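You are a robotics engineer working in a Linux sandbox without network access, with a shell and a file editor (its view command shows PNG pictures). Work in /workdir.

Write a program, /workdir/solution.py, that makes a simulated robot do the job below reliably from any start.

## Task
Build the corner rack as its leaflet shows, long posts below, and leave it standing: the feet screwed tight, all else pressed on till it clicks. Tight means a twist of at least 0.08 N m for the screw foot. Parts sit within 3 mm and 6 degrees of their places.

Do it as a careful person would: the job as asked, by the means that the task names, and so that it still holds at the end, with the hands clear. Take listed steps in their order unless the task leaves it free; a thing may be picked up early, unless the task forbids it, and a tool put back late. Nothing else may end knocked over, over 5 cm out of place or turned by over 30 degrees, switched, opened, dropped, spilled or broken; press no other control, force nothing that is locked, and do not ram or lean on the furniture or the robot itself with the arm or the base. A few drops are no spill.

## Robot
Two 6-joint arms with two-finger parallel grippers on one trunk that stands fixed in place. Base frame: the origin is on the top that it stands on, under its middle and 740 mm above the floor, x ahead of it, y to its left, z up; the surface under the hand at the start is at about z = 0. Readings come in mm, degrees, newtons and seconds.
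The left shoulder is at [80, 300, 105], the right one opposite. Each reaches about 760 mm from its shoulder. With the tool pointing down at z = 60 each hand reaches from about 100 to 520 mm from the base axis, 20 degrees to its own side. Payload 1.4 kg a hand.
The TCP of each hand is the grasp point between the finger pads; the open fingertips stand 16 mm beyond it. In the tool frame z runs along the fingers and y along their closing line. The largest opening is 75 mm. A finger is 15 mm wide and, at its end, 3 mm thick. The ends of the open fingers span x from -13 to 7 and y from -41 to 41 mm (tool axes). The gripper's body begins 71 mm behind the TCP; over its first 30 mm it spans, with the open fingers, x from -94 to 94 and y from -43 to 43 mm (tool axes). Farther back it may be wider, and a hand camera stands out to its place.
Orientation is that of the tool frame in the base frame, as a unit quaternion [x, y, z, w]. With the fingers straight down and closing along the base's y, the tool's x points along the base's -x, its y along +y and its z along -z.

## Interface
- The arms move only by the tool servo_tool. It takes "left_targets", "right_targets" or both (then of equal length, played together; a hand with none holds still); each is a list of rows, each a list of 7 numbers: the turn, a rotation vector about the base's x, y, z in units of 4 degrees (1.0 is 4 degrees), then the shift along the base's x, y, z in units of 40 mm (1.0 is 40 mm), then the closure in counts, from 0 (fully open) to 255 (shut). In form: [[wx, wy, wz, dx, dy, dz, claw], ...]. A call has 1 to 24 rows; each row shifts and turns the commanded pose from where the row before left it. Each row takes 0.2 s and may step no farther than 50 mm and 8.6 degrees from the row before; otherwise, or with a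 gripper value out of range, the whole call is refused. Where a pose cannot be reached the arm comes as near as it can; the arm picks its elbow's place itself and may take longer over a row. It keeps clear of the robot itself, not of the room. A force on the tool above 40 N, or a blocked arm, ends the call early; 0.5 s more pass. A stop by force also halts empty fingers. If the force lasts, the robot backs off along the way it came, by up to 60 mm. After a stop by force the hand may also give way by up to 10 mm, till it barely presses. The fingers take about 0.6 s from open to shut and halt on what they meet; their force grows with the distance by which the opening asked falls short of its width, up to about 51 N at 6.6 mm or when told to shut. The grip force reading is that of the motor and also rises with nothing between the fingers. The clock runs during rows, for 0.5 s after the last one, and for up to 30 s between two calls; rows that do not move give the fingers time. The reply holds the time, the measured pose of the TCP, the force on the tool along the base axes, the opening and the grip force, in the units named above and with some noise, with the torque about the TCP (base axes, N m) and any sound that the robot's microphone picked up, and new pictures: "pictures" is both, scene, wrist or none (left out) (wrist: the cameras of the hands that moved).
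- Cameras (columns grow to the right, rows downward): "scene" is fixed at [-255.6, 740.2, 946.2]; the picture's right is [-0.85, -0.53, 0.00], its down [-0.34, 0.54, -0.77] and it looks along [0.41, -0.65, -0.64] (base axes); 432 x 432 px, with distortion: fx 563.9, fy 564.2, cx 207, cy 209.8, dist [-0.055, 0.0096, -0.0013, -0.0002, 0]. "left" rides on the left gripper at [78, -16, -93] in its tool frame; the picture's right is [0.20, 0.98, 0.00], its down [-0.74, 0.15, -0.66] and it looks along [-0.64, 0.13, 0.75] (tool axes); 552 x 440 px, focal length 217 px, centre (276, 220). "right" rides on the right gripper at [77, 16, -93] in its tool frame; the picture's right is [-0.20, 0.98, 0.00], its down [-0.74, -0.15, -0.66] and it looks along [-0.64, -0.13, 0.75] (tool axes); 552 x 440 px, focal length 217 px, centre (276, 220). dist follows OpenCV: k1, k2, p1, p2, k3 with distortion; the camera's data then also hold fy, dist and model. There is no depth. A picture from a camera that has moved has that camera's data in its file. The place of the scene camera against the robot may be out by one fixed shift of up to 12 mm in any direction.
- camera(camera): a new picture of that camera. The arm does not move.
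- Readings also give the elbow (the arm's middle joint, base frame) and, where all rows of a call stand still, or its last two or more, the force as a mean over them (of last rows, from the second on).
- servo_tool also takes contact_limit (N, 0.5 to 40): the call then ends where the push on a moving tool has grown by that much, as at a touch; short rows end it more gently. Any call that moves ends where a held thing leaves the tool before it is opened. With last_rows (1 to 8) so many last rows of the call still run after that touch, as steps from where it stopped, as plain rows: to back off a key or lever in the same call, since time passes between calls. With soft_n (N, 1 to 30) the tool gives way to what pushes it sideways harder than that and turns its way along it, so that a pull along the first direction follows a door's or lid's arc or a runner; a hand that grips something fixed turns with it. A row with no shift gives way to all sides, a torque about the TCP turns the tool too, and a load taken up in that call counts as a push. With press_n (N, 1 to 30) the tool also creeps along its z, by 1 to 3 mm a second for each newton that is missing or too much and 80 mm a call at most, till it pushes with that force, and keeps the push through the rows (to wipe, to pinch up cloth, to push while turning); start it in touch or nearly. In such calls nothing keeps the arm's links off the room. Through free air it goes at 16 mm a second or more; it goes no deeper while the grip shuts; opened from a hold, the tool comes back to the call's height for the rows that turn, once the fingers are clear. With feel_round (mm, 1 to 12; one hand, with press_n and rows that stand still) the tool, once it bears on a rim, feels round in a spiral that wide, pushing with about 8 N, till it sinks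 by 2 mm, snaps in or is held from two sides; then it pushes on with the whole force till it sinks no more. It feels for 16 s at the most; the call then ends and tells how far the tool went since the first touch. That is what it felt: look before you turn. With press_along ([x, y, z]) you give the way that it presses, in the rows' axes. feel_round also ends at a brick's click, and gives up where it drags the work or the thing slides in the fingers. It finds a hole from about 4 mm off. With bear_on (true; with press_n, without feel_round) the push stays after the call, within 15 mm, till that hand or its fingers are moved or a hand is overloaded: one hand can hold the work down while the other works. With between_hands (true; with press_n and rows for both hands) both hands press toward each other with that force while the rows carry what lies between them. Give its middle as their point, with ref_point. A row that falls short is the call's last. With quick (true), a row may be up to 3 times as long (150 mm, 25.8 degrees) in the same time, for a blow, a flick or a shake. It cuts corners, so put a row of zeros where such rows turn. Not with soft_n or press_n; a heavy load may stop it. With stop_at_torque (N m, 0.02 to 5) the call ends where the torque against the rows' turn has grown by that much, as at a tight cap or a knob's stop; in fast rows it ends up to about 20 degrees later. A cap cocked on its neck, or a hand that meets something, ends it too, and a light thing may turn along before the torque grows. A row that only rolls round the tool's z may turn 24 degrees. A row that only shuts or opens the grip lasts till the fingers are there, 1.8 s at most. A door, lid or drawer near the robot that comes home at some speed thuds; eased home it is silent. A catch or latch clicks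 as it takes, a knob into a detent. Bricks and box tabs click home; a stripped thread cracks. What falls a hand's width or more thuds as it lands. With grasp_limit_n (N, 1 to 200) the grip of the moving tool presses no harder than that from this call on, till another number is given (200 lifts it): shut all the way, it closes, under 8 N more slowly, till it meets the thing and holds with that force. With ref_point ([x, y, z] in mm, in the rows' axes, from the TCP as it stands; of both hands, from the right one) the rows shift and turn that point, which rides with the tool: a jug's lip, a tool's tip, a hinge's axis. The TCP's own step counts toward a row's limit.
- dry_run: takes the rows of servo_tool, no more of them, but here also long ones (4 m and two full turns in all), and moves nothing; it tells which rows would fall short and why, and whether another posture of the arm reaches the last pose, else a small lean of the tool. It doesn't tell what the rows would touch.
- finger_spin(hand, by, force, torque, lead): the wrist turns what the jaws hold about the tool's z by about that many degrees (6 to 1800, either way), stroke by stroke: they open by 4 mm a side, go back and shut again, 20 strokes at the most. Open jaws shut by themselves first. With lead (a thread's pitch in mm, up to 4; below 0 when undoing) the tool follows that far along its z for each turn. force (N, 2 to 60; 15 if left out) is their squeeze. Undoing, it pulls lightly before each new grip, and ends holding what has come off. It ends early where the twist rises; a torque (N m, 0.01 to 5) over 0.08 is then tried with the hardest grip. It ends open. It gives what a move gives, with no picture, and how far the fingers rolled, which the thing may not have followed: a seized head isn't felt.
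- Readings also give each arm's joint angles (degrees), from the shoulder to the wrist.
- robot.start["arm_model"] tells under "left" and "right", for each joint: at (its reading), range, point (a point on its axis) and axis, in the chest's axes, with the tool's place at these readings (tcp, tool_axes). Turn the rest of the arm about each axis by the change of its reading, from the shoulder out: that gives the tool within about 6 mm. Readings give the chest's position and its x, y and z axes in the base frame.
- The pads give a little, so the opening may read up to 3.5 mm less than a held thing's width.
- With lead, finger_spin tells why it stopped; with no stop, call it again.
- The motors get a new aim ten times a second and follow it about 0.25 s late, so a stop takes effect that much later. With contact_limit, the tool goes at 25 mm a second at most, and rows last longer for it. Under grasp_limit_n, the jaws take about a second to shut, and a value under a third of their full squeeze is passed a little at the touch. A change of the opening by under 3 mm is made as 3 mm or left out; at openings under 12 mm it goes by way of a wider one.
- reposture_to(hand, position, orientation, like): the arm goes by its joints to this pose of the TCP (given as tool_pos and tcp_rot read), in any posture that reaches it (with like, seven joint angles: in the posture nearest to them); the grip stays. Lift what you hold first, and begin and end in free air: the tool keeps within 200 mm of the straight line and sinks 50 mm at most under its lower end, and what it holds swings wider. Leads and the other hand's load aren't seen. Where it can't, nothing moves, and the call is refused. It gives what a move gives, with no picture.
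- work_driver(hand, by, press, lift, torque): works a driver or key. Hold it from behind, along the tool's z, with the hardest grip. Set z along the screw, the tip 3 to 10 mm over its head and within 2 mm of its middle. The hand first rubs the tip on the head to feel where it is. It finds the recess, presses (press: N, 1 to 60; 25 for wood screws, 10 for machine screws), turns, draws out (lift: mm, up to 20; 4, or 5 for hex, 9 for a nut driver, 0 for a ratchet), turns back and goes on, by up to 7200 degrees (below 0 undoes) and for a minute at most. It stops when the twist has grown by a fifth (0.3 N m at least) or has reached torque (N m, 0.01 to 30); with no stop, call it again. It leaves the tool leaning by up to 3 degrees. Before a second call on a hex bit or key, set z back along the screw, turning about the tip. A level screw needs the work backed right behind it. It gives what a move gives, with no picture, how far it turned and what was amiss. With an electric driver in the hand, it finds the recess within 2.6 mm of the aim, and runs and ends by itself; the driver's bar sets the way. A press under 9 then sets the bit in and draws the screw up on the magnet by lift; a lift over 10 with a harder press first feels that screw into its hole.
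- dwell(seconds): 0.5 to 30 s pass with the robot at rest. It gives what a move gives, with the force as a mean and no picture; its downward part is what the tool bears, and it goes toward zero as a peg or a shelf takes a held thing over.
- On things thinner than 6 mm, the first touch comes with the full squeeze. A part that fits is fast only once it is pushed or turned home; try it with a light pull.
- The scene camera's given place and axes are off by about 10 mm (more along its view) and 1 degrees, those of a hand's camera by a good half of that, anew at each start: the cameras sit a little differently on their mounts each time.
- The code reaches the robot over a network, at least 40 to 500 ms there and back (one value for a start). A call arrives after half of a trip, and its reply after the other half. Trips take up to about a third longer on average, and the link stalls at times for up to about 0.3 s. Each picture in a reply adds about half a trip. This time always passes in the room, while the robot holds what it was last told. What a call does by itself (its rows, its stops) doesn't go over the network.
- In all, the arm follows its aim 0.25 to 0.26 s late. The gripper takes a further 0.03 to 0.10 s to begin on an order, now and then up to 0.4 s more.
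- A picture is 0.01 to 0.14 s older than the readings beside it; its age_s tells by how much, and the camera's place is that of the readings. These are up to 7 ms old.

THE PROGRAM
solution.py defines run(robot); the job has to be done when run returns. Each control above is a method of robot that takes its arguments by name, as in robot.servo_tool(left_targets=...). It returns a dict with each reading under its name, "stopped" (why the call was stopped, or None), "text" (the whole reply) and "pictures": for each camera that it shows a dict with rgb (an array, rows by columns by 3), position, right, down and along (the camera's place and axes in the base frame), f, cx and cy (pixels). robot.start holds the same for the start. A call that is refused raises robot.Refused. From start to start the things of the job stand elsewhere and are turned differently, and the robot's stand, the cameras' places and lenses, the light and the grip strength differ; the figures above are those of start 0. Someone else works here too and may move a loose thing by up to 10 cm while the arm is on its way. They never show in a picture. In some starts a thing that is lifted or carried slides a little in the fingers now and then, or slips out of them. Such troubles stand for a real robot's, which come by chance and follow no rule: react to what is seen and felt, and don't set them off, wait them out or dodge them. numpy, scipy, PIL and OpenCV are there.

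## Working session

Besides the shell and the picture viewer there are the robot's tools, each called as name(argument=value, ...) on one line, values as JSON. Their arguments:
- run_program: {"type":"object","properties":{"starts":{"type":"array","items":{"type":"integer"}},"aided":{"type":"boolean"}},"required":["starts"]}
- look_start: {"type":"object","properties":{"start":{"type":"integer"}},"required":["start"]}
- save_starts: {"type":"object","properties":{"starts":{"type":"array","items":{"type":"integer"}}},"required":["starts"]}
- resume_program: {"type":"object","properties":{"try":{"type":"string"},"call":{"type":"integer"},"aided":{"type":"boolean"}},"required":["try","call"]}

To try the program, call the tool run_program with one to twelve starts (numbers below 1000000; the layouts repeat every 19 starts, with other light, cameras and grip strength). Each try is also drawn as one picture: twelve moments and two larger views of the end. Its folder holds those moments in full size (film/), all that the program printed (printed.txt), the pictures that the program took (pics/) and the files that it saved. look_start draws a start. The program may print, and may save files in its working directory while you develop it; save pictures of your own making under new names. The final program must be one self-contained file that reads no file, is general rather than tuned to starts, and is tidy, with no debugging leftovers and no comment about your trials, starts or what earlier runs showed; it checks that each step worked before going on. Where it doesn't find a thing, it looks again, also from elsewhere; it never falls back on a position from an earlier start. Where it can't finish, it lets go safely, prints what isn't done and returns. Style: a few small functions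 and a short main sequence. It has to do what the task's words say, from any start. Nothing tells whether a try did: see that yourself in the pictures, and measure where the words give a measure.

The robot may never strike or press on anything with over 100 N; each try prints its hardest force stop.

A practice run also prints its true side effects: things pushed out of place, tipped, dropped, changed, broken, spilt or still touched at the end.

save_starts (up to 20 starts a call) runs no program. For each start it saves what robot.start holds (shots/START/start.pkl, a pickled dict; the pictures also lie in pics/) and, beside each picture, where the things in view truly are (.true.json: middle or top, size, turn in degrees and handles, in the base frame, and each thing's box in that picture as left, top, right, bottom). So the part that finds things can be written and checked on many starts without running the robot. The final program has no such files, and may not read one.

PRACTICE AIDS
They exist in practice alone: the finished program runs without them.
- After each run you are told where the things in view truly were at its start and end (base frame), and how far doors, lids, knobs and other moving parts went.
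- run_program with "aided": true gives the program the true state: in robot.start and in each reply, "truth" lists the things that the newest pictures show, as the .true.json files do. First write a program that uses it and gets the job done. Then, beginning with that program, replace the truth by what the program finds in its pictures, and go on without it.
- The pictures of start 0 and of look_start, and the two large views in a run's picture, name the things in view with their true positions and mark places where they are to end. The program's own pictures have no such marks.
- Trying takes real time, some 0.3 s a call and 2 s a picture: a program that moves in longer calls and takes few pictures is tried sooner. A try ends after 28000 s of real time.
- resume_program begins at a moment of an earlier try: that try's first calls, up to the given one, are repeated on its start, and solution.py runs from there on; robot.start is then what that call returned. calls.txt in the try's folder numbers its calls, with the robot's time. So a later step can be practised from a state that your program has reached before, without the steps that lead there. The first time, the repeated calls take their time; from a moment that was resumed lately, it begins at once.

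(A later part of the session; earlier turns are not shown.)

```bash
cd /workdir && cat src/h_skills.py src/f_arm.py
```

```text
# ---------------------------------------------------------------- looking, picking and putting

RESTING, LAID_DOWN, IN_HAND = [2, 2, 4, 4, 4, 0.5], [2, 2, 12, 5, 5, 0.5], [1, 6, 1, 3, 0.5, 3]
SOCKET, PEG = 14.0, 12.0  # the depth of a socket, and the length of the peg of a foot or a finial


class Missing(Trouble):
    """A part is not where it was last seen."""

    def __init__(self, part, what="is not where it was"):
        super().__init__(f"the {part.name} {what}")
        self.part = part


class Unreachable(Trouble):
    """The hands find no way to move a part."""


def travel(scene, arm, goal):
    """Takes an arm along a free way to the given readings."""
    arm.follow(route(scene, arm, goal))
    arm.aim = arm.aim - arm.lead / 4  # a stop leaves the robot's command some way off the aim; this wears that off


def park(scene, arm):
    goal = polar(arm, *PARKED)
    if norm(goal - arm.aim) > 3:
        travel(scene, arm, goal)


def park_both(scene):
    first, second = sorted(scene.arms, key=lambda a: -a.pose[2, 3])
    with contextlib.suppress(Trouble):
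        park(scene, first)
    park(scene, second)
    park(scene, first)


def refit(scene, part, shots, doubt, axes=np.eye(4)):
    """The fit of a part, and of all that is fast with it, near its known pose; while that is poor, it is tried again from other poses."""
    group = [p for p in scene.parts if p is part or p.root is part.root and p.shape is not FOOT]
    attached = [(p.shape, inv(part.pose) @ p.pose) for p in group if p is not part]
    blockers = scene.besides(*group) + [pair for arm in {s.arm.other for s in shots} for pair in arm.body(arm.reading, arm.opening)]
    blockers += [(SHADE, arm.pose) for arm in scene.arms if part.carrier is arm]

    def guesses():
        by_holes = trays_in(shots[0], part.middle[2]).get(part.name.split()[0]) if "tray" in part.name else None
        yield from [by_holes.pose] if by_holes and lean(inv(part.pose) @ by_holes.pose) < 30 else []
        for step in RANDOM.normal(size=(12, 6)) * doubt @ np.kron(np.eye(2), axes[:3, :3]).T * np.linspace(0, 1.5, 12)[:, None]:
            yield nudge(part.pose, step, part.shape.middle)

    best = Fit(part.shape, part.pose, shots, doubt, blockers, (6, 4, 3, 2, 1.5, 1.5), axes, attached)
    for guess in guesses() if best.quality < 0.6 else []:
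        fit = Fit(part.shape, guess, shots, doubt, blockers, (10, 7, 4, 3, 2, 1.5), axes, attached)
        best = fit if fit.hits > 1.15 * best.hits else best
        if best.quality > 0.6:
            break
    best.err = truth_err(part, best.pose)  # DEV
    return best


def measure(scene, part, shots, doubt=RESTING, axes=np.eye(4)):
    """Corrects a part's pose from new pictures."""
    fit = refit(scene, part, shots, doubt, axes=axes)
    print(f"   measure {part.name} q{fit.quality:.2f} h{fit.hits}", gap(fit.pose, part.pose, part.shape.middle), "err", fit.err)  # DEV
    if fit.quality < 0.4:
        raise Missing(part)
    part.shift_to(fit.pose if part.carrier else rested(part.shape, fit.pose))


def measure_together(scene, arm, part, tray, shots):
    """Corrects the poses of a held part and of the tray that it goes to. The other hand's camera may be a little out."""
    things, doubts = (part, tray), np.r_[IN_HAND, 1, 1, 4, 4, 4, 2, 1, 1, 1, 2.5, 2.5, 2.5]
    fits = [(k, shot, refit(scene, thing, [shot], ANY_WAY)) for k, thing in enumerate(things) for shot in shots]
    print("   together", part.name, [(k, s.arm.name[0], round(f.quality, 2), f.hits, f.err) for k, s, f in fits])  # DEV
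    fits = [(k, shot, fit) for k, shot, fit in fits if fit.quality > 0.4 and fit.hits > 9]
    fits = [entry for entry in fits if entry[1].arm is arm or sum(entry[1] is shot for _, shot, _ in fits) == 2]
    for k, thing in enumerate(things):
        if not any(k == seen for seen, _, _ in fits):
            raise Missing(thing)
    axes, guesses = np.kron(np.eye(2), arm.pose[:3, :3]), [thing.pose for thing in things]
    pinch = spot(inv(part.pose), arm.pose[:3, 3])

    def unpack(x):
        held, base, slip = (x * doubts).reshape(3, 6)
        return [nudge(guesses[0], axes @ held, pinch), nudge(guesses[1], base, TRAY.middle)], nudge(np.eye(4), slip, arm.pose[:3, 3])

    def misses(x):
        poses, slip = unpack(x)
        return np.concatenate([x] + [fit.weights @ gap(fit.pose, poses[k] if shot.arm is arm else slip @ poses[k], things[k].shape.middle)
                                     for k, shot, fit in fits])

    solution = least_squares(misses, np.zeros(18), loss="soft_l1", f_scale=2.5)
    dump("together", part=scene.parts.index(part), tray=scene.parts.index(tray), arm=arm.name, shots=[s.k for s in shots], scene=scene, out=unpack(solution.x)[0])  # DEV
    print("      ", solution.x * doubts, round(solution.cost, 1))  # DEV
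    for thing, T in zip(things, unpack(solution.x)[0]):
        thing.shift_to(T)


def grasp(scene, arm, part, grip):
    """Shuts the fingers on a part in a given way."""
    arm.open_to(grip.opening)
    travel(scene, arm, arm.model.reading_for(part.pose @ grip.tool @ shift(z=-BACK)))
    measure(scene, part, [arm.look()], ANY_WAY if part.carrier is arm.other else RESTING)
    tool = part.pose @ grip.tool
    arm.settle(tool @ shift(z=-BACK / 2), 1.5)
    if arm.settle(tool, 0.9, (0, 0, 12)) > 4:
        raise Missing(part, "is not met where it was seen")
    arm.grip()
    print(f"   gripped {part.name} at {arm.opening} of {grip.width:.1f}", gap(tool, arm.pose))  # DEV
    if not 0.4 * grip.width < arm.opening < grip.width + 3:
        raise Missing(part)
    part.grip = grip


def check_hold(scene, arm, part):
    """Makes sure that a part is still between the fingers, and sees how one that sticks far out sits there."""
    if arm.opening < 0.4 * part.grip.width:
        raise Missing(part, "has slipped out")
    if part.shape.reach > 60:
        with contextlib.suppress(Missing):
            measure(scene, part, [arm.look()], IN_HAND, arm.pose)


def fetch(scene, arm, part, grip):
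    """Picks a part up."""
    if scene.held(arm):
        set_down(scene, arm, scene.held(arm), scene.held(arm).origin)
    grasp(scene, arm, part, grip)
    part.origin, part.carrier, part.offset, part.seat = part.pose, arm, inv(grip.tool), None
    arm.settle(shift(z=RISE) @ arm.pose, 4)
    check_hold(scene, arm, part)


def release(arm, opening):
    """Opens the fingers and backs the hand off along them."""
    tool = arm.pose
    arm.follow([arm.reading], 6)
    arm.open_to(opening)
    arm.glide(tool @ shift(z=-BACK))


def carry(scene, arm, part, goal):
    """Takes a held part to some way above a goal. Returns the goal, turned as the arm reaches it best."""
    goals = goal @ equals(part.shape)
    costs = station_costs(arm, shift(z=4) @ goals @ inv(part.offset), part.grip.width, scene.obstacles(arm))
    costs += np.minimum(push_costs(arm, goals @ inv(part.offset)), 20) * (part.shape.tint is BRASS)
    if not np.isfinite(costs.min()):
        raise Trouble(f"the {part.name} cannot be put in its place as it is held")
    hovers = arm.model.reading_for(shift(z=RISE + np.linspace(0, part.shape.reach / 4, 6)) @ goals[costs.argmin()] @ inv(part.offset))
    travel(scene, arm, hovers[arm.model.room(hovers) > 2.5][-1])
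    check_hold(scene, arm, part)
    return goals[costs.argmin()]


def touch_down(arm, tool, point):
    """Lowers a point of the tool on the line to a pose till it meets something. Returns how far above that it is."""
    for height, within in ((SOCKET + 9, 1.5), (SOCKET + 4, 0.8)):
        arm.settle(shift(z=height) @ tool, within, point)
    lead = arm.lead
    for height in np.arange(SOCKET, -8, -3):
        arm.follow([arm.model.reading_for(shift(z=height) @ tool) + lead], 2)
        above = gap(arm.pose, tool, point)[5]
        if above > height + 6:
            break
    print("      down", height, gap(arm.pose, tool, point), arm.read("ft_force"))  # DEV
    return above


def set_down(scene, arm, part, goal):
    """Sets a held part down gently and sees how it lies."""
    goal = carry(scene, arm, part, goal)
    touch_down(arm, goal @ inv(part.offset), spot(part.offset, part.shape.middle))
    part.carrier, part.offset = None, goal
    release(arm, part.grip.opening)
    measure(scene, part, [arm.look()], LAID_DOWN)


def relocate(scene, part, spots, awkwardness, grips):
    """Moves a part to the best of some poses on the table; `awkwardness` tells what the next step would cost there."""
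    grips = grips.only(lean(spots[0] @ grips.tool) > 130)
    spots, options = spots[scene.room_for(part, spots) > 20][:400], []
    for arm in scene.arms:
        obstacles = scene.obstacles(arm, part)
        ways = best_ways(arm, grips, part.pose, obstacles, 200)
        ways = ways.only(np.unique(np.geomspace(1, max(len(ways.style), 1), 20).astype(int))[:len(ways.style)] - 1)
        for T in spots if len(ways.style) else []:
            costs = grip_costs(arm, ways, T[None], obstacles)[0] + ways.style
            cost = costs.min() + (awkwardness(T) if np.isfinite(costs.min()) else 0)
            if np.isfinite(cost):
                options.append((cost, arm, ways.only(costs.argmin()), T))
                if len(options) % 5 == 0:
                    break
    if not options:
        raise Unreachable(f"there is no better place for the {part.name}")
    _, arm, grip, T = min(options, key=lambda option: option[0])
    print("   relocate", part.name, arm.name, part.middle, spot(T, part.shape.middle), np.array([o[0] for o in options]))  # DEV
    fetch(scene, arm, part, grip)
    set_down(scene, arm, part, T)
    park(scene, arm)


def ways_out(scene, arm, part):
    """Moves of a lying part toward open ground within an arm's reach, best first, each with whether to roll it by its top."""
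    toward, length = grid(np.arange(0, 360, 8), np.geomspace(20, 220, 12))
    ahead, across, along = arc(1, 0, toward), unit(np.cross(part.pose[:3, 2], UP)), np.linspace(0, length, 16).T[..., None]
    paths, rolling = part.middle + ahead[:, None] * along, np.tanh(4 * ahead @ across)[:, None]
    swerved = paths + (rolling * across - np.abs(rolling) * ahead)[:, None] * np.minimum(along, 20)  # it sets off across its axis
    cramp, free = np.maximum(np.abs(norm(paths - arm.base) - 340) - 190, 0), np.ones(len(paths), bool)
    for shape, T in scene.things(part) + scene.fixtures:
        tall = shape.half[2] > 100
        room = shape.distance(place(inv(T), swerved if tall else paths), 100)
        cramp += 3 * np.maximum((50 if tall else 35) - room, 0)
        free &= room.min(1) > np.minimum(room[:, 0] - 1.5, 22 if tall else 13)
    gain = cramp[:, 0] - cramp[:, -1] - length / 12 + RANDOM.uniform(0, 3 + 3 * scene.setbacks, len(length))
    best = [max(same, key=gain.item) for _, same in itertools.groupby(np.flatnonzero(free), toward.item)]
    ways = [(gain[k], False, k) for k in best] + [(gain[k] / 1000, True, k) for k in best if abs(ahead[k] @ across) > 0.95]
    return [(ahead[k] * (2 if on_top else min(length[k], 70)), on_top) for _, on_top, k in sorted(ways, reverse=True)]


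def plan_push(scene, arm, part, tools, move, on_top, count=700):
    """The way of the fingertips, turned like one of some tools, to move a part; None if there is none."""
    corners, ahead, stroke = place(part.pose, part.shape.skin) - part.middle, unit(move), norm(move) + 7
    if on_top:
        spots = RANDOM.uniform([-5.5, -1, -3], [-3, 1, -2], (count, 3)) + corners[:, 2].max() * UP
    else:
        spots = RANDOM.uniform([-14, -12, 3], [-6, 12, 3], (count, 3)) + [(corners @ ahead).min(), 0, corners[:, 2].min()]
    starts = tips_at(RANDOM.choice(tools, count), part.middle + place(turn(2, heading(ahead)), spots), BLADE)
    aside = np.abs(np.cross(ahead, spot(starts, TIP - 6 * UP) - part.middle)[:, 2])
    askew = np.abs(np.sin(np.radians(2 * (heading(starts[:, :3, 1]) - heading(ahead)))))
    costs = station_costs(arm, starts, BLADE, scene.obstacles(arm, *[part] * on_top)) + np.where(aside < 7, aside / 2, np.inf) + 4 * askew
    way = shift(*np.outer(ahead, np.linspace(0, stroke, int(stroke / 6) + 2)))
    for step in way[::-4]:
        possible = np.isfinite(costs)
        costs[possible] += station_costs(arm, step @ starts[possible], BLADE, scene.obstacles(arm, part)) / len(way[::-4])
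    return np.vstack([shift(z=[7]), way]) @ starts[costs.argmin()] if np.isfinite(costs.min()) else None


def push_out(scene, part):
    """Pushes a part that the fingers cannot get round some way toward open ground."""
    arm, before = min(scene.arms, key=lambda a: norm(part.middle - a.base)), part.middle
    tools = tips_at(leaning_tools(15000), part.middle + 4 * UP, BLADE)
    tools = np.vstack([tools[np.isfinite(station_costs(arm, tools, BLADE, scene.obstacles(arm, part)))], tools[:20]])
    for move, on_top in ways_out(scene, arm, part):
        way = plan_push(scene, arm, part, tools, move, on_top)
        if way is not None:
            break
    else:
        raise Unreachable(f"the fingers cannot get at the {part.name}")
    print("   push out", part.name, part.middle, round(heading(part.pose[:3, 2])), on_top, move, spot(way[1], TIP) - part.middle, way[0][:3, 2])  # DEV
    arm.open_to(BLADE)
    travel(scene, arm, arm.model.reading_for(way[0] @ shift(z=-BACK)))
    measure(scene, part, [arm.look()])
    way = shift(*(part.middle - before) * [1, 1, 0]) @ way
    for tool in np.vstack([way[0] @ shift(z=[-14, -7]), way]):
        if arm.settle(tool, 2, TIP, tries=3) > 4:
            print("      blocked", gap(tool, arm.pose, TIP), arm.read("ft_force"))  # DEV
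            break
    arm.follow(arm.model.reading_for(arm.pose @ shift(z=[0, -BACK / 2, -BACK])), 10)
    part.pose, part.lost = shift(*move) @ part.pose, True


# ---------------------------------------------------------------- driving the arms

BASES = {"left": np.array([60.0, 300.0, 0.0]), "right": np.array([60.0, -300.0, 0.0])}
GIVE = np.degrees(1 / np.array([80.0, 80, 80, 10, 10, 10]))  # degrees off its aim at which a joint gives one N m
PLAY = np.array([1.0, 1.5, 2.0, 4.0, 3.5, 3.0])  # most degrees by which a load and friction hold a joint off its aim
ROW_UNITS, ROW_TURN, QUICK_TURN, ROW_SHIFT = np.array([4, 4, 4, 40, 40, 40]), 7.0, 16.0, 30.0


class Stopped(Trouble):
    """The robot ended a move early."""


class Link:
    """The robot's controls, keeping the newest readings and whether a click was heard."""

    def __init__(self, robot):
        self.robot, self.state, self.clicked = robot, robot.start, False
        self.arms = [Arm(self, name) for name in BASES]

    def call(self, control, **arguments):
        try:
            self.state = getattr(self.robot, control)(**arguments)
        except self.robot.Refused as refusal:
            raise Trouble(f"the robot refused {control}: {refusal}") from refusal
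        self.clicked |= "snap" in str(self.state.get("heard"))
        return self.state


class Arm:
    """One arm. Poses given to it are true poses; it works out the readings that belong to them."""

    def __init__(self, link, name):
        self.link, self.name, self.base, self.claw, self.table_tone = link, name, BASES[name], 0, None
        self.aim, picture = self.reading, link.state["pictures"][name]
        camera = pose(np.transpose([picture[k] for k in ("right", "down", "along")]), picture["position"])
        self.model = Calibration(self.base, self.reading, inv(self.read_pose) @ camera)

    def read(self, key):
        return self.link.state[f"{self.name}_{key}"]

    @property
    def read_pose(self):
        return pose(Rotation.from_quat(self.read("tcp_rot")).as_matrix(), self.read("tool_pos"))

    @property
    def reading(self):
        return joints_for(self.base, self.read_pose)

    @property
    def pose(self):
        return self.model.true_pose(self.reading)

    @property
    def opening(self):
        return self.read("gripper_width")

    @property
    def other(self):
        return next(arm for arm in self.link.arms if arm is not self)

    def body(self, readings, opening):
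        """The arm's shapes and their poses, from the upper arm to the fingers."""
        *frames, side, tool = self.model.true_links(readings)
        hand = [(SIDE_MOTOR, side), (GRIP_MOTOR, tool), (CAMERAS[self.name], tool), (PALM, tool)]
        return [*zip(LINKS, frames), *hand, *fingers_at(tool, opening)]

    def look(self):
        return Shot(self, self.link.robot.camera(camera=self.name)["pictures"][self.name]["rgb"])

    def follow(self, aims, pace=ROW_SHIFT, rest=1, **options):
        """Commands these joint readings one after another, by at most `pace` mm a row, then rests."""
        path = [self.aim]
        for aim in aims:
            path += list(joint_line(path[-1], aim, pace, QUICK_TURN if "quick" in options else ROW_TURN)[1:])
        poses = links(self.base, path + path[-1:] * rest)[-1]
        poses[:, :3, 3] = poses[:, :3, 3].round(1)  # the robot rounds its commands like this
        rows = [[*map(float, step / ROW_UNITS), self.claw] for step in gap(poses[1:], poses[:-1])]
        for first in range(0, len(rows), 24):
            reply = self.link.call("servo_tool", **{f"{self.name}_targets": rows[first:first + 24]}, **options)
            if reply["stopped"]:
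                self.aim, self.other.aim = self.reading, self.other.reading
                raise Stopped(reply["stopped"])
            short = re.search(r"out of reach.*?row (\d+).*", reply["text"])
            if short:
                self.aim = path[min(first + int(short[1]), len(path) - 1)]
                raise Stopped(short[0])
        self.aim = path[-1]

    @property
    def lead(self):
        """By how much weight and friction hold the joints off their aims."""
        return np.clip(self.aim - self.reading, -PLAY, PLAY)

    def glide(self, T, pace=10.0):
        """Moves the tool from where it truly is along a straight line, by at most `pace` mm a row."""
        start = self.pose
        step = gap(T, start)
        count = int(max(norm(step[:3]) / (pace / 2), norm(step[3:]) / pace)) + 1
        self.follow(self.model.reading_for(np.array([nudge(start, step * (k + 1) / count) for k in range(count)])) + self.lead)

    def settle(self, T, within=0.8, about=(0, 0, 0), tries=6):
        """Brings the tool to a pose and takes out what the joints' friction leaves over at a point of it. Returns the miss."""
        for tries_left in range(tries, -1, -1):
            miss = norm((gap(T, self.pose, about) * [1, 1, 1, 1, 1, 0.5]).reshape(2, 3)).max()
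            if miss < within or not tries_left:
                return miss
            self.glide(T, np.clip(miss / 3, 3, 10))

    def strain(self, T, force, point=(0, 0, 0)):
        """How far beyond their readings the soft joints must aim for a point of the tool at poses T to push with a force."""
        readings = self.model.reading_for(T)[..., None, :] + np.eye(7, 6, -1) * 0.01
        work = spot(self.model.true_pose(readings), point) @ force / 1000
        return (GIVE + SAG) * (work[..., 1:] - work[..., :1]) / np.radians(0.01)

    def leaning(self, T, force, point=(0, 0, 0)):
        return self.model.reading_for(T) + self.strain(T, force, point)

    def open_to(self, width):
        claw = claw_for(width)
        if claw != self.claw:
            self.claw = claw
            self.follow([], rest=3, grasp_limit_n=200)

    def grip(self, newtons=200):
        self.claw = 255
        self.follow([], rest=6, grasp_limit_n=newtons)


def claw_for(width):
    return int(round(255 * (1 - min(width, OPEN) / OPEN)))


def joint_line(start, goal, pace, degrees=ROW_TURN):
    """Readings between two postures, close enough together to be rows."""
    if not np.isfinite(goal).all():
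        raise Trouble("a goal lies out of reach")
    poses = links((0, 0, 0), np.linspace(start, goal, 21))[-1]
    steps = gap(poses[1:], poses[:-1]) * 20
    return np.linspace(start, goal, int(max(norm(steps[:, :3]).max() / degrees, norm(steps[:, 3:]).max() / pace)) + 2)


# Survey views as distance and heading from the arm's base, height, tilt, roll and side tilt.
SURVEY = {
    "right": [(420, 18, 180, 22), (430, -4, 180, 22), (330, -6, 165, 9), (230, -8, 160, 4), (150, -8, 150, 6),
              (170, 25, 150, 3), (190, 55, 145, 0), (300, 10, 165, 8), (300, 45, 145, 2), (390, 40, 150, 15),
              (330, 35, 135, 5, 60), (330, 35, 135, 5, -60), (330, 35, 135, 10, 0, 25), (330, 35, 135, 10, 0, -25),
              (400, 32, 135, 35), (270, 30, 140, 0, 30), (270, 30, 140, 0, -30), (340, 62, 140, 5), (420, 58, 150, 20)],
    "left": [(420, -25, 150, 18), (320, -35, 145, 3), (200, -50, 145, 0), (290, -65, 145, 0), (400, -50, 150, 15),
             (270, -45, 130, 0, 60), (270, -45, 130, 0, -60), (270, -45, 130, 5, 0, 25), (270, -45, 130, 5, 0, -25),
             (330, -45, 130, 35)]}
RAISED, PARKED = (337, 0, 165, 10), (250, 0, 200, 20)


def polar(arm, distance, toward, z, *angles):
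    """The readings for a tool pose given as in SURVEY."""
    return arm.model.reading_for(tool_at(arm.base + arc(distance, z, [toward])[0], toward, *angles))


def survey(arm):
    """Pictures of the table from above; the arm ends parked."""
    shots = []
    for view in SURVEY[arm.name]:
        arm.follow([polar(arm, *view)])
        shots.append(arm.look())
    arm.follow([polar(arm, *PARKED)])
    arm.table_tone = table_tone(shots)
    return shots
```

```bash
cd /workdir && cat src/k_rack.py src/l_main.py
```

```text
# ---------------------------------------------------------------- building upward

def in_sockets(name, tray, depth=SOCKET):
    return [(name, tray, shift(*socket, TRAY_HEIGHT - depth)) for socket in SOCKETS]


def on_posts(name, tray, post):
    return [(name, tray, shift(z=TRAY_HEIGHT + 2 * post.half[2] - 2 * SOCKET))]


# The leaflet's steps after the feet: the part, the tray that it goes on and its seat there.
STEPS = [*in_sockets("long post", "grey tray"), *on_posts("pink tray", "grey tray", LONG_POST),
         *in_sockets("short post", "pink tray"), *on_posts("white tray", "pink tray", SHORT_POST),
         *in_sockets("finial", "white tray", PEG), ("guard rail", "white tray", shift(RAIL_SOCKETS[0, 0], 0, TRAY_HEIGHT - PEG))]


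def foresee(scene, site, step, part=None):
    """The errands for a step, were the rack built up to it at a site."""
    with scene.imagined():
        scene.the("grey tray").pose = site
        for name, tray, seat in STEPS[:step]:
            next(p for p in scene.loose(name) if p is not part).fit(scene.the(tray), seat)
        name, tray, seat = STEPS[step]
        return errands_for(scene, [part or scene.loose(name)[0]], scene.the(tray).pose @ seat)


def lying(part, share=1.0):
    """A part set on the table the nearest useful way, with its middle over the origin; or tipped only a share of that way."""
    poses = turn(1, {TRAY: 0, TOP_TRAY: 0, FOOT: 0, RAIL: 72}.get(part.shape, 90)) @ turn(2, np.arange(0, 360, 2) * (len(equals(part.shape)) > 1))
    T = poses[np.argmax(poses[:, 2, :3] @ part.pose[2, :3])]
    rest = Rotation.align_vectors([T[2, :3]], [part.pose[2, :3]])[0].as_rotvec() * (1 - share)
    T = T @ pose(Rotation.from_rotvec(rest).as_matrix(), (0, 0, 0)) @ shift(*-part.shape.middle)
    return shift(z=-place(T, np.vstack(part.shape.pieces))[:, 2].min()) @ T


def detour_cost(errand):
    """The cost of an errand if its part is first laid down somewhere handy."""
    tools = lying(errand.part) @ errand.ways[:, None] @ errand.grips.tool
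    from_above = (lean(tools) > 158) & (clearances(fingers_at(tools, errand.grips.opening), [TABLE])[0] > 0.6)
    return errand.grips.style[from_above.any(0)].min(initial=np.inf) + (30 if lean(errand.part.pose) < 30 else 8)


def hard_steps(scene, site):
    """What the hardest steps would cost at a site, one after another; the rail's with the rack some way off it."""
    for twist, x in itertools.product((1, -1), (1, -1)):
        errands = foresee(scene, nudge(site, [0, 0, 7 * twist, 8 * x, 8 * x * twist, 0], TRAY.middle), 11)
        detour = min(map(detour_cost, errands))
        yield min(errands[0].cost, detour, 90) / 4 + 2 * np.isinf(detour)
    for step in (7, 3):
        yield foresee(scene, site, step)[0].cost
    for step in (10, 9, 8):
        yield min(map(detour_cost, foresee(scene, site, step))) / 4 - 2


def choose_site(scene):
    """Where the rack is best built: clear of the other things, and so that the hands can bring all of them."""
    tray = scene.the("grey tray")
    x, y, yaw = grid(np.arange(260, 421, 20), np.arange(-140, 21, 20), np.arange(0, 360, 15))
    sites = shift(x, y, FOOT_HEIGHT) @ turn(2, yaw) @ shift(-SOCKETS[:, 0].mean())
    outlines, crowding = place(sites, TRAY.skin[::9])[..., :2], np.hypot(x - 330, y + 50) / 100
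    for part in scene.parts:
        if not part.rides_on(tray):
            apart = cKDTree(place(part.pose, part.shape.skin)[:, :2]).query(outlines)[0].min(1)
            crowding += np.where(apart < 22, 4 if part.shape in (FINIAL, RAIL) else np.inf, 0) + 60 / np.maximum(apart, 22)
    best, least = None, np.inf
    for _ in range(100):
        k = crowding.argmin()
        log = []  # DEV
        for cost in itertools.accumulate(hard_steps(scene, sites[k]), initial=crowding[k]):
            log.append(cost)  # DEV
            if cost >= least:
                break
        else:
            best, least = sites[k], cost
            chosen = x[k], y[k], yaw[k], round(cost, 1), np.diff(log, prepend=0)  # DEV
        crowding[np.hypot(x - x[k], y - y[k]) + 3 * np.abs(yaw - yaw[k]) < 45] = np.inf
    if best is None:
        raise Trouble("there is no room to build the rack")
    print("   site", *chosen)  # DEV
    return best


def free_up(scene, part):
    """Ways to lift a part; one that is hemmed in is first pushed out. After a setback the fingers want more room."""
    if "tray" in part.name or lean(part.pose @ equals(part.shape)).min() < 30:
        grips = grips_for(part.shape)
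        return Grips(np.vstack(equals(part.shape)[:, None] @ grips.tool), *np.tile(grips[1:], len(equals(part.shape))))
    for pushes in range(9):
        grips = rough_grips(part)
        cost = min(best_ways(arm, grips, part.pose, scene.obstacles(arm, part), 1).style.min(initial=np.inf) for arm in scene.arms)
        if cost < (6 if pushes < scene.setbacks % 2 else np.inf):
            return grips
        with contextlib.suppress(Unreachable):
            push_out(scene, part)
            park_both(scene)
            take_stock(scene, part.middle)
    raise Trouble(f"the fingers cannot get round the {part.name}")


def lay_ready(scene, errands, keep_free=()):
    """Lays a part down so that one of its errands becomes easy; where the hand cannot tip it all the way, it topples the rest."""
    part, count = errands[0].part, 2500

    def awkwardness(T):
        T = T @ inv(lying(part, share)) @ lying(part)
        in_the_way = keep_free and clearances([(part.shape, T[None])], keep_free).min() < 15
        return np.inf if in_the_way else min(*(errand.plan(T)[0] for errand in errands), stopover)

    grips = free_up(scene, part)
    x, y, yaw = RANDOM.uniform([130, -520, 0], [540, 260, 360], (count, 3)).T
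    spots = shift(x, y) @ turn(2, yaw)
    reach = np.abs(norm(spots[:, :3, 3] - min(errands, key=detour_cost).arm.base) - 290)
    spots = spots[np.argsort(reach + norm(spots[:, :3, 3] - part.middle) / 3)]
    for stopover, share in itertools.product((np.inf, 40), (1, 0.75, 0.55, 0.2)):  # at worst it is moved twice
        with contextlib.suppress(Unreachable):
            return relocate(scene, part, spots @ lying(part, share), awkwardness, grips)
    raise Trouble(f"there is no better place for the {part.name}")


def clear_site(scene, site):
    """Lays out the rail and the finials that are near the site, so that they can be fetched once the rack stands."""
    footprint = [(TRAY, shift(z=-FOOT_HEIGHT) @ site)]
    for step, part in zip((11, 8, 9, 10), scene.named("guard rail") + scene.named("finial")):
        apart = TRAY.distance(place(inv(footprint[0][1]) @ part.pose, part.shape.skin), 200).min()
        errands = foresee(scene, site, step, part) if apart < 110 else None
        if errands and (apart < 15 or errands[0].cost > 12):
            lay_ready(scene, errands, footprint)


def stand_up(scene):
    """Stands the grey tray on its feet where the rack is best built."""
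    tray, site = scene.the("grey tray"), choose_site(scene)
    clear_site(scene, site)
    if lean(tray.pose) > 90:
        turn_over(scene, tray, site)
    elif norm(gap(tray.pose, site, TRAY.middle)) > 20:
        relocate(scene, tray, site[None], lambda T: 0, grips_for(TRAY))
    if lean(tray.pose) > 6:
        raise Trouble("the grey tray does not stand on its feet")


def take_for(scene, name, goal):
    """Picks up a part in a way that suits its goal, laying it down differently first if need be."""
    for arm in filter(scene.held, scene.arms):
        return arm, scene.held(arm)
    for _ in range(3):
        errands = errands_for(scene, scene.loose(name), goal)
        if errands[0].cost < min(12 + min(map(detour_cost, errands)), 99):
            print("==", name, errands[0].arm.name, errands[0].part.middle, round(errands[0].cost, 1), "tilt", round(180 - lean(errands[0].grip.tool)))  # DEV
            fetch(scene, errands[0].arm, errands[0].part, errands[0].grip)
            return errands[0].arm, errands[0].part
        lay_ready(scene, [errand for errand in errands if errand.part is errands[0].part])
    raise Trouble(f"the {name} cannot be taken in a way that suits its place")


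def line_up(scene, arm, part, tray, goal):
    """Measures a held part against the tray under it, with both hands' cameras."""
    arm.settle(shift(z=RISE) @ goal @ inv(part.offset), 3)
    shots, under = [arm.look()], np.vstack([place(p.pose, p.shape.skin) for p in scene.parts if p.root is tray.root])
    under = under[np.argsort(part.shape.distance(place(inv(goal), under), 99))[:600]]
    points = np.vstack([RANDOM.choice(place(part.pose, part.shape.skin), 30), RANDOM.choice(under, 30)])
    for reading in choose_views(scene, arm.other, points, 3, [shots[0].camera[:3, 3]]):
        travel(scene, arm.other, reading)
        shots.append(arm.other.look())
        if min(refit(scene, thing, shots[-1:], ANY_WAY).quality for thing in (part, tray)) > 0.58:
            break
    measure_together(scene, arm, part, tray, shots)
    park(scene, arm.other)


def lower_in(arm, part, goal):
    """Lowers a held part into its sockets, with a nudge if it sticks. Returns whether it is in."""
    tool, point = goal @ inv(part.offset), spot(part.offset, push_point(part))
    if touch_down(arm, tool, point) > 6 and "tray" not in part.name:
        arm.follow([arm.leaning(arm.pose, -NUDGE * UP, point)], 3)
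        print("      nudge", gap(arm.pose, tool, point), arm.read("ft_force"))  # DEV
    return gap(arm.pose, tool, point)[5] < 7.5


def put_in(scene, name, tray, seat):
    """Brings a part, sets it into its sockets and lets it go; any but a tray only when it has clicked."""
    arm, part = take_for(scene, name, tray.pose @ seat)
    seat = inv(tray.pose) @ carry(scene, arm, part, tray.pose @ seat)
    for scatter in (0, 0, 1, 1.5, 2, 2):
        line_up(scene, arm, part, tray, tray.pose @ seat)
        if lower_in(arm, part, shift(*RANDOM.normal(0, scatter, 2)) @ tray.pose @ seat) and ("tray" in name or push_till_click(arm)):
            part.fit(tray, seat)
            release(arm, part.grip.opening)
            return part
    raise Trouble(f"the {name} does not go into its socket")


def push_point(part):
    """The point of a part that lies in the middle of its pegs or sockets."""
    lower_end = np.array([0, 0, 2 * part.shape.middle[2] * ("post" in part.name and lean(part.pose) > 90)])
    return np.r_[SOCKETS.mean(0), FLOOR_TOP] if "tray" in part.name else lower_end


def push_till_click(arm):
    """Pushes down from where the tool is and lets up again, ever harder, till a click is heard. Returns whether it was."""
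    swell = np.interp(np.arange(19), [-1, 7, 10, 18], [0, 1, 1, 0])
    for force in PUSHES:
        if not arm.link.clicked:
            aims = arm.model.reading_for(arm.pose) + arm.strain(arm.pose, -force * UP, TIP) * swell[:, None]
            tool = arm.pose  # DEV
            arm.follow(aims.clip(JOINT_LOW, JOINT_HIGH))
            print("      push", force, arm.link.clicked, gap(arm.pose, tool, TIP), arm.read("ft_force"), np.abs(aims - arm.reading).max().round(1))  # DEV
    return arm.link.clicked


def press_tray(scene, tray):
    """Presses a tray onto its posts with the fingertips."""
    options = []
    for arm in scene.arms:
        tools = shift(z=2) @ touches(arm, place(tray.pose, [push_point(tray)]), np.arange(0, 57, 8))
        costs = station_costs(arm, tools, SHUT, scene.obstacles(arm)) + 7 * push_costs(arm, tools)
        costs += RANDOM.uniform(0, scene.setbacks, len(tools))
        options.append((costs.min(), arm, tools[costs.argmin()]))
    cost, arm, tool = min(options, key=lambda option: option[0])
    if not np.isfinite(cost):
        raise Trouble(f"no hand can press on the {tray.name}")
    print("   press", tray.name, arm.name, round(cost, 1), "tilt", round(180 - lean(tool)), push_costs(arm, tool))  # DEV
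    touch_down(arm, hover_over(scene, arm, tray, tool), TIP)
    push_till_click(arm)
    release(arm, SHUT)


def press_on(scene, name, tray_name, seat):
    """Does one step of the leaflet: sets a part in its place and pushes till it clicks."""
    tray = scene.the(tray_name)
    part = scene.seated(tray, seat) or put_in(scene, name, tray, seat)
    if not scene.link.clicked:
        park_both(scene)
        press_tray(scene, part)
    if not scene.link.clicked:
        raise Missing(part, "did not click")
    part.fit(tray, part.seat, fast=True)


# ---------------------------------------------------------------- the job

def free_hand(scene, arm, for_good):
    """What a hand holds goes back to where it lay, but it keeps a part from the block; what it has dropped counts as lost."""
    part, touching = scene.held(arm), scene.free(arm, arm.reading[None])[0] < 5
    if part and arm.opening > 0.4 * part.grip.width:
        if touching:
            arm.glide(shift(z=RISE) @ arm.pose)
        if for_good or part.shape not in (FOOT, LONG_POST, SHORT_POST) or 30 < lean(part.origin) < 150:
            set_down(scene, arm, part, part.origin)
    elif part:
        part.hand_to(None)
        part.pose, part.lost = shift(z=10 - part.middle[2]) @ part.pose, True
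        arm.open_to(part.grip.opening)
    elif arm.claw == 255:
        release(arm, arm.opening + SPARE)
    elif touching:
        with contextlib.suppress(Stopped):
            release(arm, arm.opening)


def free_hands(scene, for_good=False):
    """Frees both hands and takes them away."""
    for arm in sorted(scene.arms, key=lambda a: (scene.held(a) is not None, a is scene.arms[0])):
        free_hand(scene, arm, for_good)
    park_both(scene)


def level_rack(scene):
    """Takes out the lean and the height that measurements have given to the grey tray and all that is on it."""
    grey = scene.the("grey tray")
    top = max((p for p in scene.parts if "tray" in p.name and p.root is grey), key=lambda p: p.middle[2])
    if min(lean(grey.pose), 180 - lean(grey.pose)) < 5:
        rise = (inv(grey.pose) @ top.pose)[2, 3] + FOOT_HEIGHT * (lean(grey.pose) < 90)
        top.shift_to(shift(z=rise) @ laid_flat(top.pose, TRAY))


def persist(scene, step, *arguments):
    """Does a step; after any trouble it frees the hands, looks again and takes the step up anew."""
    trouble, scene.link.clicked = None, False
    for scene.setbacks in range(7):
        try:
            if trouble:
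                free_hands(scene)
                suspects = [p for p in scene.parts if p.lost] + [getattr(trouble, "part", scene.the("grey tray"))]
                take_stock(scene, suspects[0].middle)
            level_rack(scene)
            step(scene, *arguments)
            return free_hands(scene)
        except Trouble as caught:
            trouble = caught
            print(f"{trouble}; trying again")
            _tb.print_exc(file=_lf[0], limit=-4) if isinstance(trouble, Stopped) else 0  # DEV
    raise trouble


def leaflet():
    """The steps of the job in their order, each with its name."""
    return [("foot", screw_foot)] * 3 + [("turning the grey tray over", stand_up)] + [(step[0], press_on, *step) for step in STEPS]


def run(robot):
    scene, to_do = None, leaflet()
    try:
        scene = first_stock(Link(robot))
        while to_do:
            persist(scene, *to_do[0][1:])
            to_do.pop(0)
        print("The rack stands: the feet are tight and all else has clicked home.")
    except Trouble as trouble:
        print(f"Stopping, as {trouble}. Not done: {', '.join(step[0] for step in to_do)}.")
        if scene:
            with contextlib.suppress(Trouble):
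                free_hands(scene, for_good=True)
```

```bash
cd /workdir && cat v.py && cat m6.py && cat m5.py && ls runs/038_start71 runs/038_start74 && grep -n "STEP\|trying again\|push out\|relocate\|blocked\|EXC\|Trouble" runs/038_start71/log.txt | tail -50 | cut -c1-220
```

```text
# usage: v.py run start [fromstep [tostep]] [-a]  compact log view; hides good measures unless -a
import sys,re
a=[x for x in sys.argv[1:] if x[0]!='-']; al='-a' in sys.argv
lo=int(a[2]) if len(a)>2 else -1; hi=int(a[3]) if len(a)>3 else 99; step=-1; fn=[]
for l in open(f'runs/{int(a[0]):03d}_start{a[1]}/log.txt'):
    l=l.rstrip()
    if l.startswith('STEP'): step=int(l.split()[1])
    if not lo<=step<=hi or l.startswith(('MARK','Traceback','<run_path>')): continue
    m=re.match(r'  File .* in (\S+)',l)
    if m: fn.append(m[1]); continue
    if fn and l.startswith('    ') and not l.startswith(('      down','      push')): continue
    if fn: print('   TB',' '.join(fn)); fn=[]
    m=re.match(r'   measure .* q([\d.]+) h\d+ \[(.*)\] err (.*)',l)
    if m and not al:
        e=max(abs(float(v)) for v in m[3].split(',')) if m[3]!='None' else 0
        if float(m[1])>0.6 and e<=2 and max(abs(float(v)) for v in m[2].split())<4: continue
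    if not al and (re.match(r'\s+\d{4} 0\.',l) or 'snap' in l): continue
    print(re.sub(r'np\.float64|[\']','',re.sub(r' +',' ',l)).replace('[ ','[')[:210])
if fn: print('   TB',' '.join(fn))
from off import *
import sys
run,start,lo,hi=map(int,sys.argv[1:5]); L=ld(run,start); who=sys.argv[5] if len(sys.argv)>5 else 'lr'
for k in range(lo,min(hi,len(L))):
    r=L[k]
    if 'left_tool_pos' not in r: print(k,r['call']); continue
    o=[]
    for n in ('left','right'):
        if n[0] in who: o+=[n[0].upper(),np.array(r[n+'_tool_pos']),'F',np.array(r[n+'_ft_force']),'q',np.array(r[n+'_joint angles']).round(0)[1:].astype(int),r[n+'_gripper_width']]
    print(k,''.join(x[0]+str(len(v)) for x,v in r['kw'].items() if 'targets' in x),*o,(r.get('stopped') or '')[:40],r.get('heard') or '')
from off import *
import sys
run,start,lo,hi=map(int,sys.argv[1:5]); L=ld(run,start); last=None
for k in range(lo,min(hi,len(L))):
    for t in L[k].get('truth') or []:
        if sys.argv[5] in t['name']:
            s=(t['centre'],t['yaw'],t['tilt'],t.get('size'))
            if s!=last: print(k,L[k]['call'],s)
            last=s
runs/038_start71:
calls.txt
dumps.pkl
film
film.png
log.pkl
log.txt
pics
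printed.txt
solution.py
state_0.pkl
state_1.pkl
state_10.pkl
state_11.pkl
state_12.pkl
state_13.pkl
state_2.pkl
state_3.pkl
state_4.pkl
state_5.pkl
state_6.pkl
state_7.pkl
state_8.pkl
state_9.pkl
state_stock.pkl

runs/038_start74:
calls.txt
dumps.pkl
film
film.png
log.pkl
log.txt
pics
printed.txt
solution.py
state_0.pkl
state_1.pkl
state_10.pkl
state_11.pkl
state_12.pkl
state_13.pkl
state_2.pkl
state_3.pkl
state_4.pkl
state_5.pkl
state_6.pkl
state_7.pkl
state_8.pkl
state_9.pkl
state_stock.pkl
3:STEP 0 foot call 62 t 75.5
16:STEP 1 foot call 147 t 287.1
29:STEP 2 foot call 234 t 481.0
30:   relocate grey tray right [ 341.6 -158.6   15. ] [ 322.5 -124.3   15. ] [5.4 5.4 5.4 5.3 5.6]
49:STEP 3 turning the grey tray over call 343 t 728.2
51:   relocate finial right [ 467.3 -183.7   10.4] [313.3 109.8  10.4] [17.1 16.  12.6 12.9 12.5 10.8 11.1 12.9 15.  13.2]
56:   relocate finial right [ 384.5 -302.    10.4] [ 337.  -278.5   10.4] [11.8 11.9 10.4 10.8 12.6]
72:STEP 4 long post call 450 t 960.9
82:STEP 5 long post call 487 t 1018.9
92:STEP 6 long post call 515 t 1069.3
102:STEP 7 pink tray call 544 t 1120.9
118:STEP 8 short post call 594 t 1200.6
128:STEP 9 short post call 629 t 1257.2
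138:STEP 10 short post call 661 t 1310.5
148:STEP 11 white tray call 692 t 1368.8
164:STEP 12 finial call 748 t 1466.1
174:STEP 13 finial call 778 t 1537.0
184:STEP 14 finial call 812 t 1603.2
185:   push out finial [ 283.2 -536.9   10.4] -12 False [24.6  3.5  0. ] [-28.8  -5.9  -3. ] [ 0.3 -0.5 -0.8]
188:   push out finial [ 306.1 -540.3   10.4] -35 False [69.3  9.7  0. ] [-27.5  -0.1  -3.5] [ 0.4 -0.5 -0.8]
191:   push out finial [ 371.  -540.2   10.4] -96 True [-2.   0.1  0. ] [ 3.5 -0.2 12.8] [ 0.4 -0.5 -0.8]
194:   push out finial [ 367.4 -540.9   10.4] -95 False [-59.3   4.1   0. ] [24.2  0.6 -2.8] [ 0.4 -0.5 -0.8]
197:the fingers cannot get round the finial; trying again
199:   push out finial [ 334.5 -546.9   10.4] -22 False [24.9  0.   0. ] [-28.    4.   -3.7] [ 0.3 -0.5 -0.8]
202:the fingers cannot get round the finial; trying again
204:the fingers cannot get round the finial; trying again
206:the fingers cannot get round the finial; trying again
208:the fingers cannot get round the finial; trying again
210:the fingers cannot get round the finial; trying again
212:the fingers cannot get round the finial; trying again
218:    print('STEP',k,step[0],'call',len(robot.log)-1,'t',x.link.state['time']); persist(sc,*step[1:]); x.mark(k)
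237:    raise Trouble(f"the fingers cannot get round the {part.name}")
238:<run_path>.Trouble: the fingers cannot get round the finial
```

```bash
cd /workdir && grep -n "STEP 1[2-5]\|trying again\|push out\|relocate\|blocked\|EXC\|Trouble\|==\|gripped" runs/038_start74/log.txt | tail -62 | cut -c1-200
```

```text
19:   gripped foot at 26.0 of 27.2 [ 0.1  0.1  0.3 -0.4 -0.6  0.6]
34:   relocate grey tray right [ 374.6 -180.    15. ] [ 298.1 -145.2   15. ] [5.4 5.4 5.6 5.4 5.5]
36:   gripped grey tray at 26.5 of 27.2 [-0.  -0.1  0.1 -0.4  0.1  0.9]
42:   gripped foot at 26.0 of 27.2 [-0.2  0.4  0.5 -0.7  0.2  1.1]
57:   gripped grey tray at 26.5 of 27.2 [0.2 0.  0.2 0.5 0.2 0.3]
61:   gripped grey tray at 3.0 of 2.5 [-0.1 -0.1  0.5  1.1  1.   1.4]
67:== long post right [ 387.2 -343.    59. ] 1.3 tilt 20
69:   gripped long post at 12.5 of 14.0 [-0.2  0.2  0.2 -0.4  0.3  0.2]
77:== long post right [ 384.  -399.    59.1] 0.9 tilt 10
79:   gripped long post at 12.5 of 14.0 [-0.  -0.1  0.1  0.5 -0.3  0.8]
87:== long post right [ 380.9 -454.9   59.2] 1.1 tilt 20
89:   gripped long post at 12.5 of 14.0 [-0.1 -0.2  0.1  0.7 -0.1  1.6]
97:== pink tray right [165.7 -27.2  15. ] 1.3 tilt 24
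99:   gripped pink tray at 2.0 of 2.5 [ 0.4 -0.1  0.   0.4  0.2  0.4]
116:== short post right [ 331.3 -339.9   43.1] 1.5 tilt 28
118:   gripped short post at 12.5 of 14.0 [-0.3  0.1  0.4  0.3  0.1  0.7]
126:== short post right [ 328.1 -395.8   43.2] 1.3 tilt 20
128:   gripped short post at 12.5 of 14.0 [ 0.1  0.2 -0.3  0.3  0.9 -1. ]
136:== short post right [ 324.9 -451.7   43.3] 1.6 tilt 36
138:   gripped short post at 12.5 of 14.0 [ 0.1  0.1  0.2 -0.1  0.5 -0.1]
146:== white tray right [431.  120.7  15. ] 2.1 tilt 34
148:   gripped white tray at 3.0 of 2.5 [ 0.1 -0.  -0.  -0.  -0.1  0.1]
161:STEP 12 finial call 725 t 1453.9
162:   relocate finial right [ 186.7 -209.9   10.4] [245.1 -77.3  10.4] [12.7 11.2 10.3 11.3 10.1  8.3 10.5 10.   8.3  9.1]
164:   gripped finial at 29.8 of 31.3 [ 0.   0.1 -0.   0.2  0.4  0.2]
167:== finial right [246.4 -76.9  10.4] 5.7 tilt 72
169:   gripped finial at 19.2 of 21.0 [ 0.2  0.1 -0.2  0.7 -0.4  0.9]
176:STEP 13 finial call 784 t 1604.3
177:   push out finial [ 342.1 -534.6   10.4] -102 False [-68.5  14.6   0. ] [23.3 -5.5 -5.1] [ 0.1 -0.5 -0.9]
180:   push out finial [ 282.9 -545.2   10.4] -48 False [69.3  9.7  0. ] [-27.   -0.5  -3.8] [ 0.3 -0.5 -0.8]
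182:      blocked [-0.2 -1.1  0.3  4.1 -1.2  1.5] [-3.1, 2.3, 4.1]
184:   push out finial [ 287.7 -545.1   10.4] -49 False [69.3  9.7  0. ] [-27.3  -0.7  -3.4] [ 0.3 -0.5 -0.8]
186:      blocked [ 0.  -1.3  0.8  4.7  0.1 -0.3] [-5.2, 6.2, 6.2]
188:   push out finial [ 292.2 -545.2   10.4] -48 False [24.9  0.   0. ] [-28.3   1.4  -3.2] [ 0.4 -0.5 -0.8]
191:stopped in row 3 (right hand): the force on the tool passed its limit at 40 N (the readings are from after the stop); the commanded pose is now the measured one; trying again
206:the fingers cannot get round the finial; trying again
208:   push out finial [ 294.2 -547.9   10.4] -47 False [19.8 -2.8  0. ] [-25.4   6.5  -3.2] [ 0.3 -0.6 -0.7]
210:the finial is not where it was; trying again
214:   push out finial [ 307.7 -545.4   10.4] -80 False [19.8 -2.8  0. ] [-24.5   5.3  -2.5] [ 0.5 -0.5 -0.7]
218:   push out finial [ 330.9 -543.    10.4] -82 False [69.3  9.7  0. ] [-22.1  -0.5  -3.5] [ 0.3 -0.5 -0.8]
221:   push out finial [ 399.9 -537.8   10.4] -83 False [20.  0.  0.] [-23.   -0.1  -3.2] [ 0.4 -0.5 -0.8]
224:   push out finial [ 420.2 -541.5   10.4] -90 False [-68.5  14.6   0. ] [23.2 -5.  -3.9] [ 0.2 -0.5 -0.8]
227:   push out finial [ 376.2 -544.2   10.4] -31 False [19.8 -2.8  0. ] [-27.8   7.4  -3.2] [ 0.4 -0.5 -0.8]
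230:   push out finial [ 388.4 -525.2   10.4] -31 False [24.6  3.5  0. ] [-28.9  -3.9  -4.4] [ 0.3 -0.4 -0.9]
232:      blocked [-0.2  0.8 -0.5 -4.6 -1.4 -0. ] [-2.6, -0.5, 3.3]
234:   push out finial [ 414.2 -531.7   10.4] -71 False [47.4  6.7  0. ] [-21.2  -5.5  -3.2] [ 0.4 -0.4 -0.8]
237:   relocate finial right [ 466.1 -527.2   10.4] [250.7  77.3  10.4] [16.5 18.2 17.4 16.6 16.2]
239:   gripped finial at 27.2 of 28.9 [-0.  -0.2 -0.3 -0.2  0.   0.1]
242:== finial right [248.6  87.3  10.4] 7.9 tilt 90
244:   gripped finial at 19.5 of 21.0 [-0.2  0.1  0.2  0.3 -0.5 -0.2]
251:STEP 14 finial call 1368 t 2928.0
252:   relocate finial right [ 544.3 -492.9   10.4] [198.1  41.1  10.4] [ 9.6 10.6  9.4  8.8  9.4]
254:   gripped finial at 29.5 of 31.0 [ 0.2  0.1  0.1 -0.   0.3 -0.3]
255:a goal lies out of reach; trying again
256:a goal lies out of reach; trying again
257:a goal lies out of reach; trying again
258:a goal lies out of reach; trying again
259:a goal lies out of reach; trying again
260:a goal lies out of reach; trying again
261:a goal lies out of reach; trying again
287:    raise Trouble("a goal lies out of reach")
288:<run_path>.Trouble: a goal lies out of reach
```

```bash
cd /workdir && cat src/b_shapes.py | sed -n 1,214p | grep -n "FINIAL\|FINGER\|PALM\|CAMERAS\|GRIP_MOTOR\|SIDE_MOTOR\|def fingers_at\|def solid\|TABLE\|SHADE\|RAIL" ; sed -n 184,237p runs/038_start71/log.txt | cut -c1-200 | head -24; python3 m5.py 38 71 0 2000 finial | awk '$4+0<-500 || $5+0<-500' | tail -20
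```

```text
84:RAIL_SOCKETS = np.array([[113.6, 57.9], [113.6, -57.9]])
105:        pieces += [barrel((6.0, 0), (6.0, TRAY_HEIGHT), centre=c) for c in RAIL_SOCKETS]
106:        edges += [rim(4.9, TRAY_HEIGHT, c, 16) for c in RAIL_SOCKETS]
121:    x, y = RAIL_SOCKETS[0]
134:FINIAL = Shape([barrel((6.2, 0), (7, 1), (7, 12)), barrel((10.5, 12), (10.5, 21), (9.3, 25.5), (6, 28.8), (2, 30))], tint=BRASS)
135:LONG_POST, SHORT_POST, RAIL = post_shape(108), post_shape(76), rail_shape()
151:FINGER_LAYERS = [box((-8, 6), (0, 3), [17]), box((-26, 6), (0, 7), [0]), box((-46, 7), (0, 14), [-20]),
153:FINGERS = {sign: Shape([np.vstack(pair) * [1, sign, 1] for pair in zip(FINGER_LAYERS, FINGER_LAYERS[1:])], [4, 7, 10, 15])
157:def fingers_at(tool, opening):
158:    return [(FINGERS[s], tool @ shift(y=s * opening / 2)) for s in (1, -1)]
161:SHADE = Shape([box((-20, 14), (-16, 16), (-40, 6))], 16)  # between the fingers a part is too dark to show its outline
162:PALM = Shape([box((-95, 14), (-46, 46), (-85, -62))], 16)
163:FINGERTIP, OPEN = np.array([4.8, 39.7, 17.2]), 75.0
164:CAMERAS = {name: Shape([box((68, 102), (y - 16, y + 16), (-124, -90)), box((-16, 75), (y - 14, y + 14), (-130, -100))], 16)
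166:GRIP_MOTOR = Shape([barrel((30, -180), (30, -85), centre=(-44, 0))[::2]], 20)
167:SIDE_MOTOR = Shape([box((-84, 32), (-32, 32), (-34, 32))], 24)
STEP 14 finial call 812 t 1603.2
   push out finial [ 283.2 -536.9   10.4] -12 False [24.6  3.5  0. ] [-28.8  -5.9  -3. ] [ 0.3 -0.5 -0.8]
   measure finial q0.79 h38 [ 0.   0.1  0.3 -0.8 -2.1  0. ] err -3,0,-1
   seek: lost [] 9
   push out finial [ 306.1 -540.3   10.4] -35 False [69.3  9.7  0. ] [-27.5  -0.1  -3.5] [ 0.4 -0.5 -0.8]
   measure finial q0.67 h28 [ 0.6  0.8  0.8 -1.2 -0.7 -0.1] err -2,-1,0
   seek: lost [] 9
   push out finial [ 371.  -540.2   10.4] -96 True [-2.   0.1  0. ] [ 3.5 -0.2 12.8] [ 0.4 -0.5 -0.8]
   measure finial q0.74 h46 [ 0.6 -0.1 -0.2 -0.5 -0.6 -0.1] err -1,-1,-1
   seek: lost [] 9
   push out finial [ 367.4 -540.9   10.4] -95 False [-59.3   4.1   0. ] [24.2  0.6 -2.8] [ 0.4 -0.5 -0.8]
   measure finial q0.74 h53 [-0.   0.   2.5 -1.9  1.4 -0.1] err -3,-1,0
   seek: lost [] 9
the fingers cannot get round the finial; trying again
   seek: lost [] 6
   push out finial [ 334.5 -546.9   10.4] -22 False [24.9  0.   0. ] [-28.    4.   -3.7] [ 0.3 -0.5 -0.8]
   measure finial q0.79 h34 [-0.1 -0.1 -1.  -4.2 -0.3 -0.1] err -3,-1,0
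   seek: lost [] 9
the fingers cannot get round the finial; trying again
   seek: lost [] 6
the fingers cannot get round the finial; trying again
   seek: lost [] 6
the fingers cannot get round the finial; trying again
   seek: lost [] 6
1088 servo_tool ([350.0, -547.0, 10.0], 70.0, 90, [21.0, 21.0, 30.0])
1089 camera ([350.0, -547.0, 10.0], 70.0, 90, [21.0, 21.0, 30.0])
1090 servo_tool ([350.0, -547.0, 10.0], 70.0, 90, [21.0, 21.0, 30.0])
1091 camera ([350.0, -547.0, 10.0], 70.0, 90, [21.0, 21.0, 30.0])
1092 servo_tool ([350.0, -547.0, 10.0], 70.0, 90, [21.0, 21.0, 30.0])
1093 servo_tool ([350.0, -547.0, 10.0], 70.0, 90, [21.0, 21.0, 30.0])
1094 camera ([350.0, -547.0, 10.0], 70.0, 90, [21.0, 21.0, 30.0])
1095 servo_tool ([350.0, -547.0, 10.0], 70.0, 90, [21.0, 21.0, 30.0])
1096 camera ([350.0, -547.0, 10.0], 70.0, 90, [21.0, 21.0, 30.0])
1097 servo_tool ([350.0, -547.0, 10.0], 70.0, 90, [21.0, 21.0, 30.0])
1098 camera ([350.0, -547.0, 10.0], 70.0, 90, [21.0, 21.0, 30.0])
1099 servo_tool ([350.0, -547.0, 10.0], 70.0, 90, [21.0, 21.0, 30.0])
1100 servo_tool ([350.0, -547.0, 10.0], 70.0, 90, [21.0, 21.0, 30.0])
1101 camera ([350.0, -547.0, 10.0], 70.0, 90, [21.0, 21.0, 30.0])
1102 servo_tool ([350.0, -547.0, 10.0], 70.0, 90, [21.0, 21.0, 30.0])
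1103 camera ([350.0, -547.0, 10.0], 70.0, 90, [21.0, 21.0, 30.0])
1104 servo_tool ([350.0, -547.0, 10.0], 70.0, 90, [21.0, 21.0, 30.0])
1105 servo_tool ([350.0, -547.0, 10.0], 70.0, 90, [21.0, 21.0, 30.0])
1106 camera ([350.0, -547.0, 10.0], 70.0, 90, [21.0, 21.0, 30.0])
1107 servo_tool ([350.0, -547.0, 10.0], 70.0, 90, [21.0, 21.0, 30.0])
```

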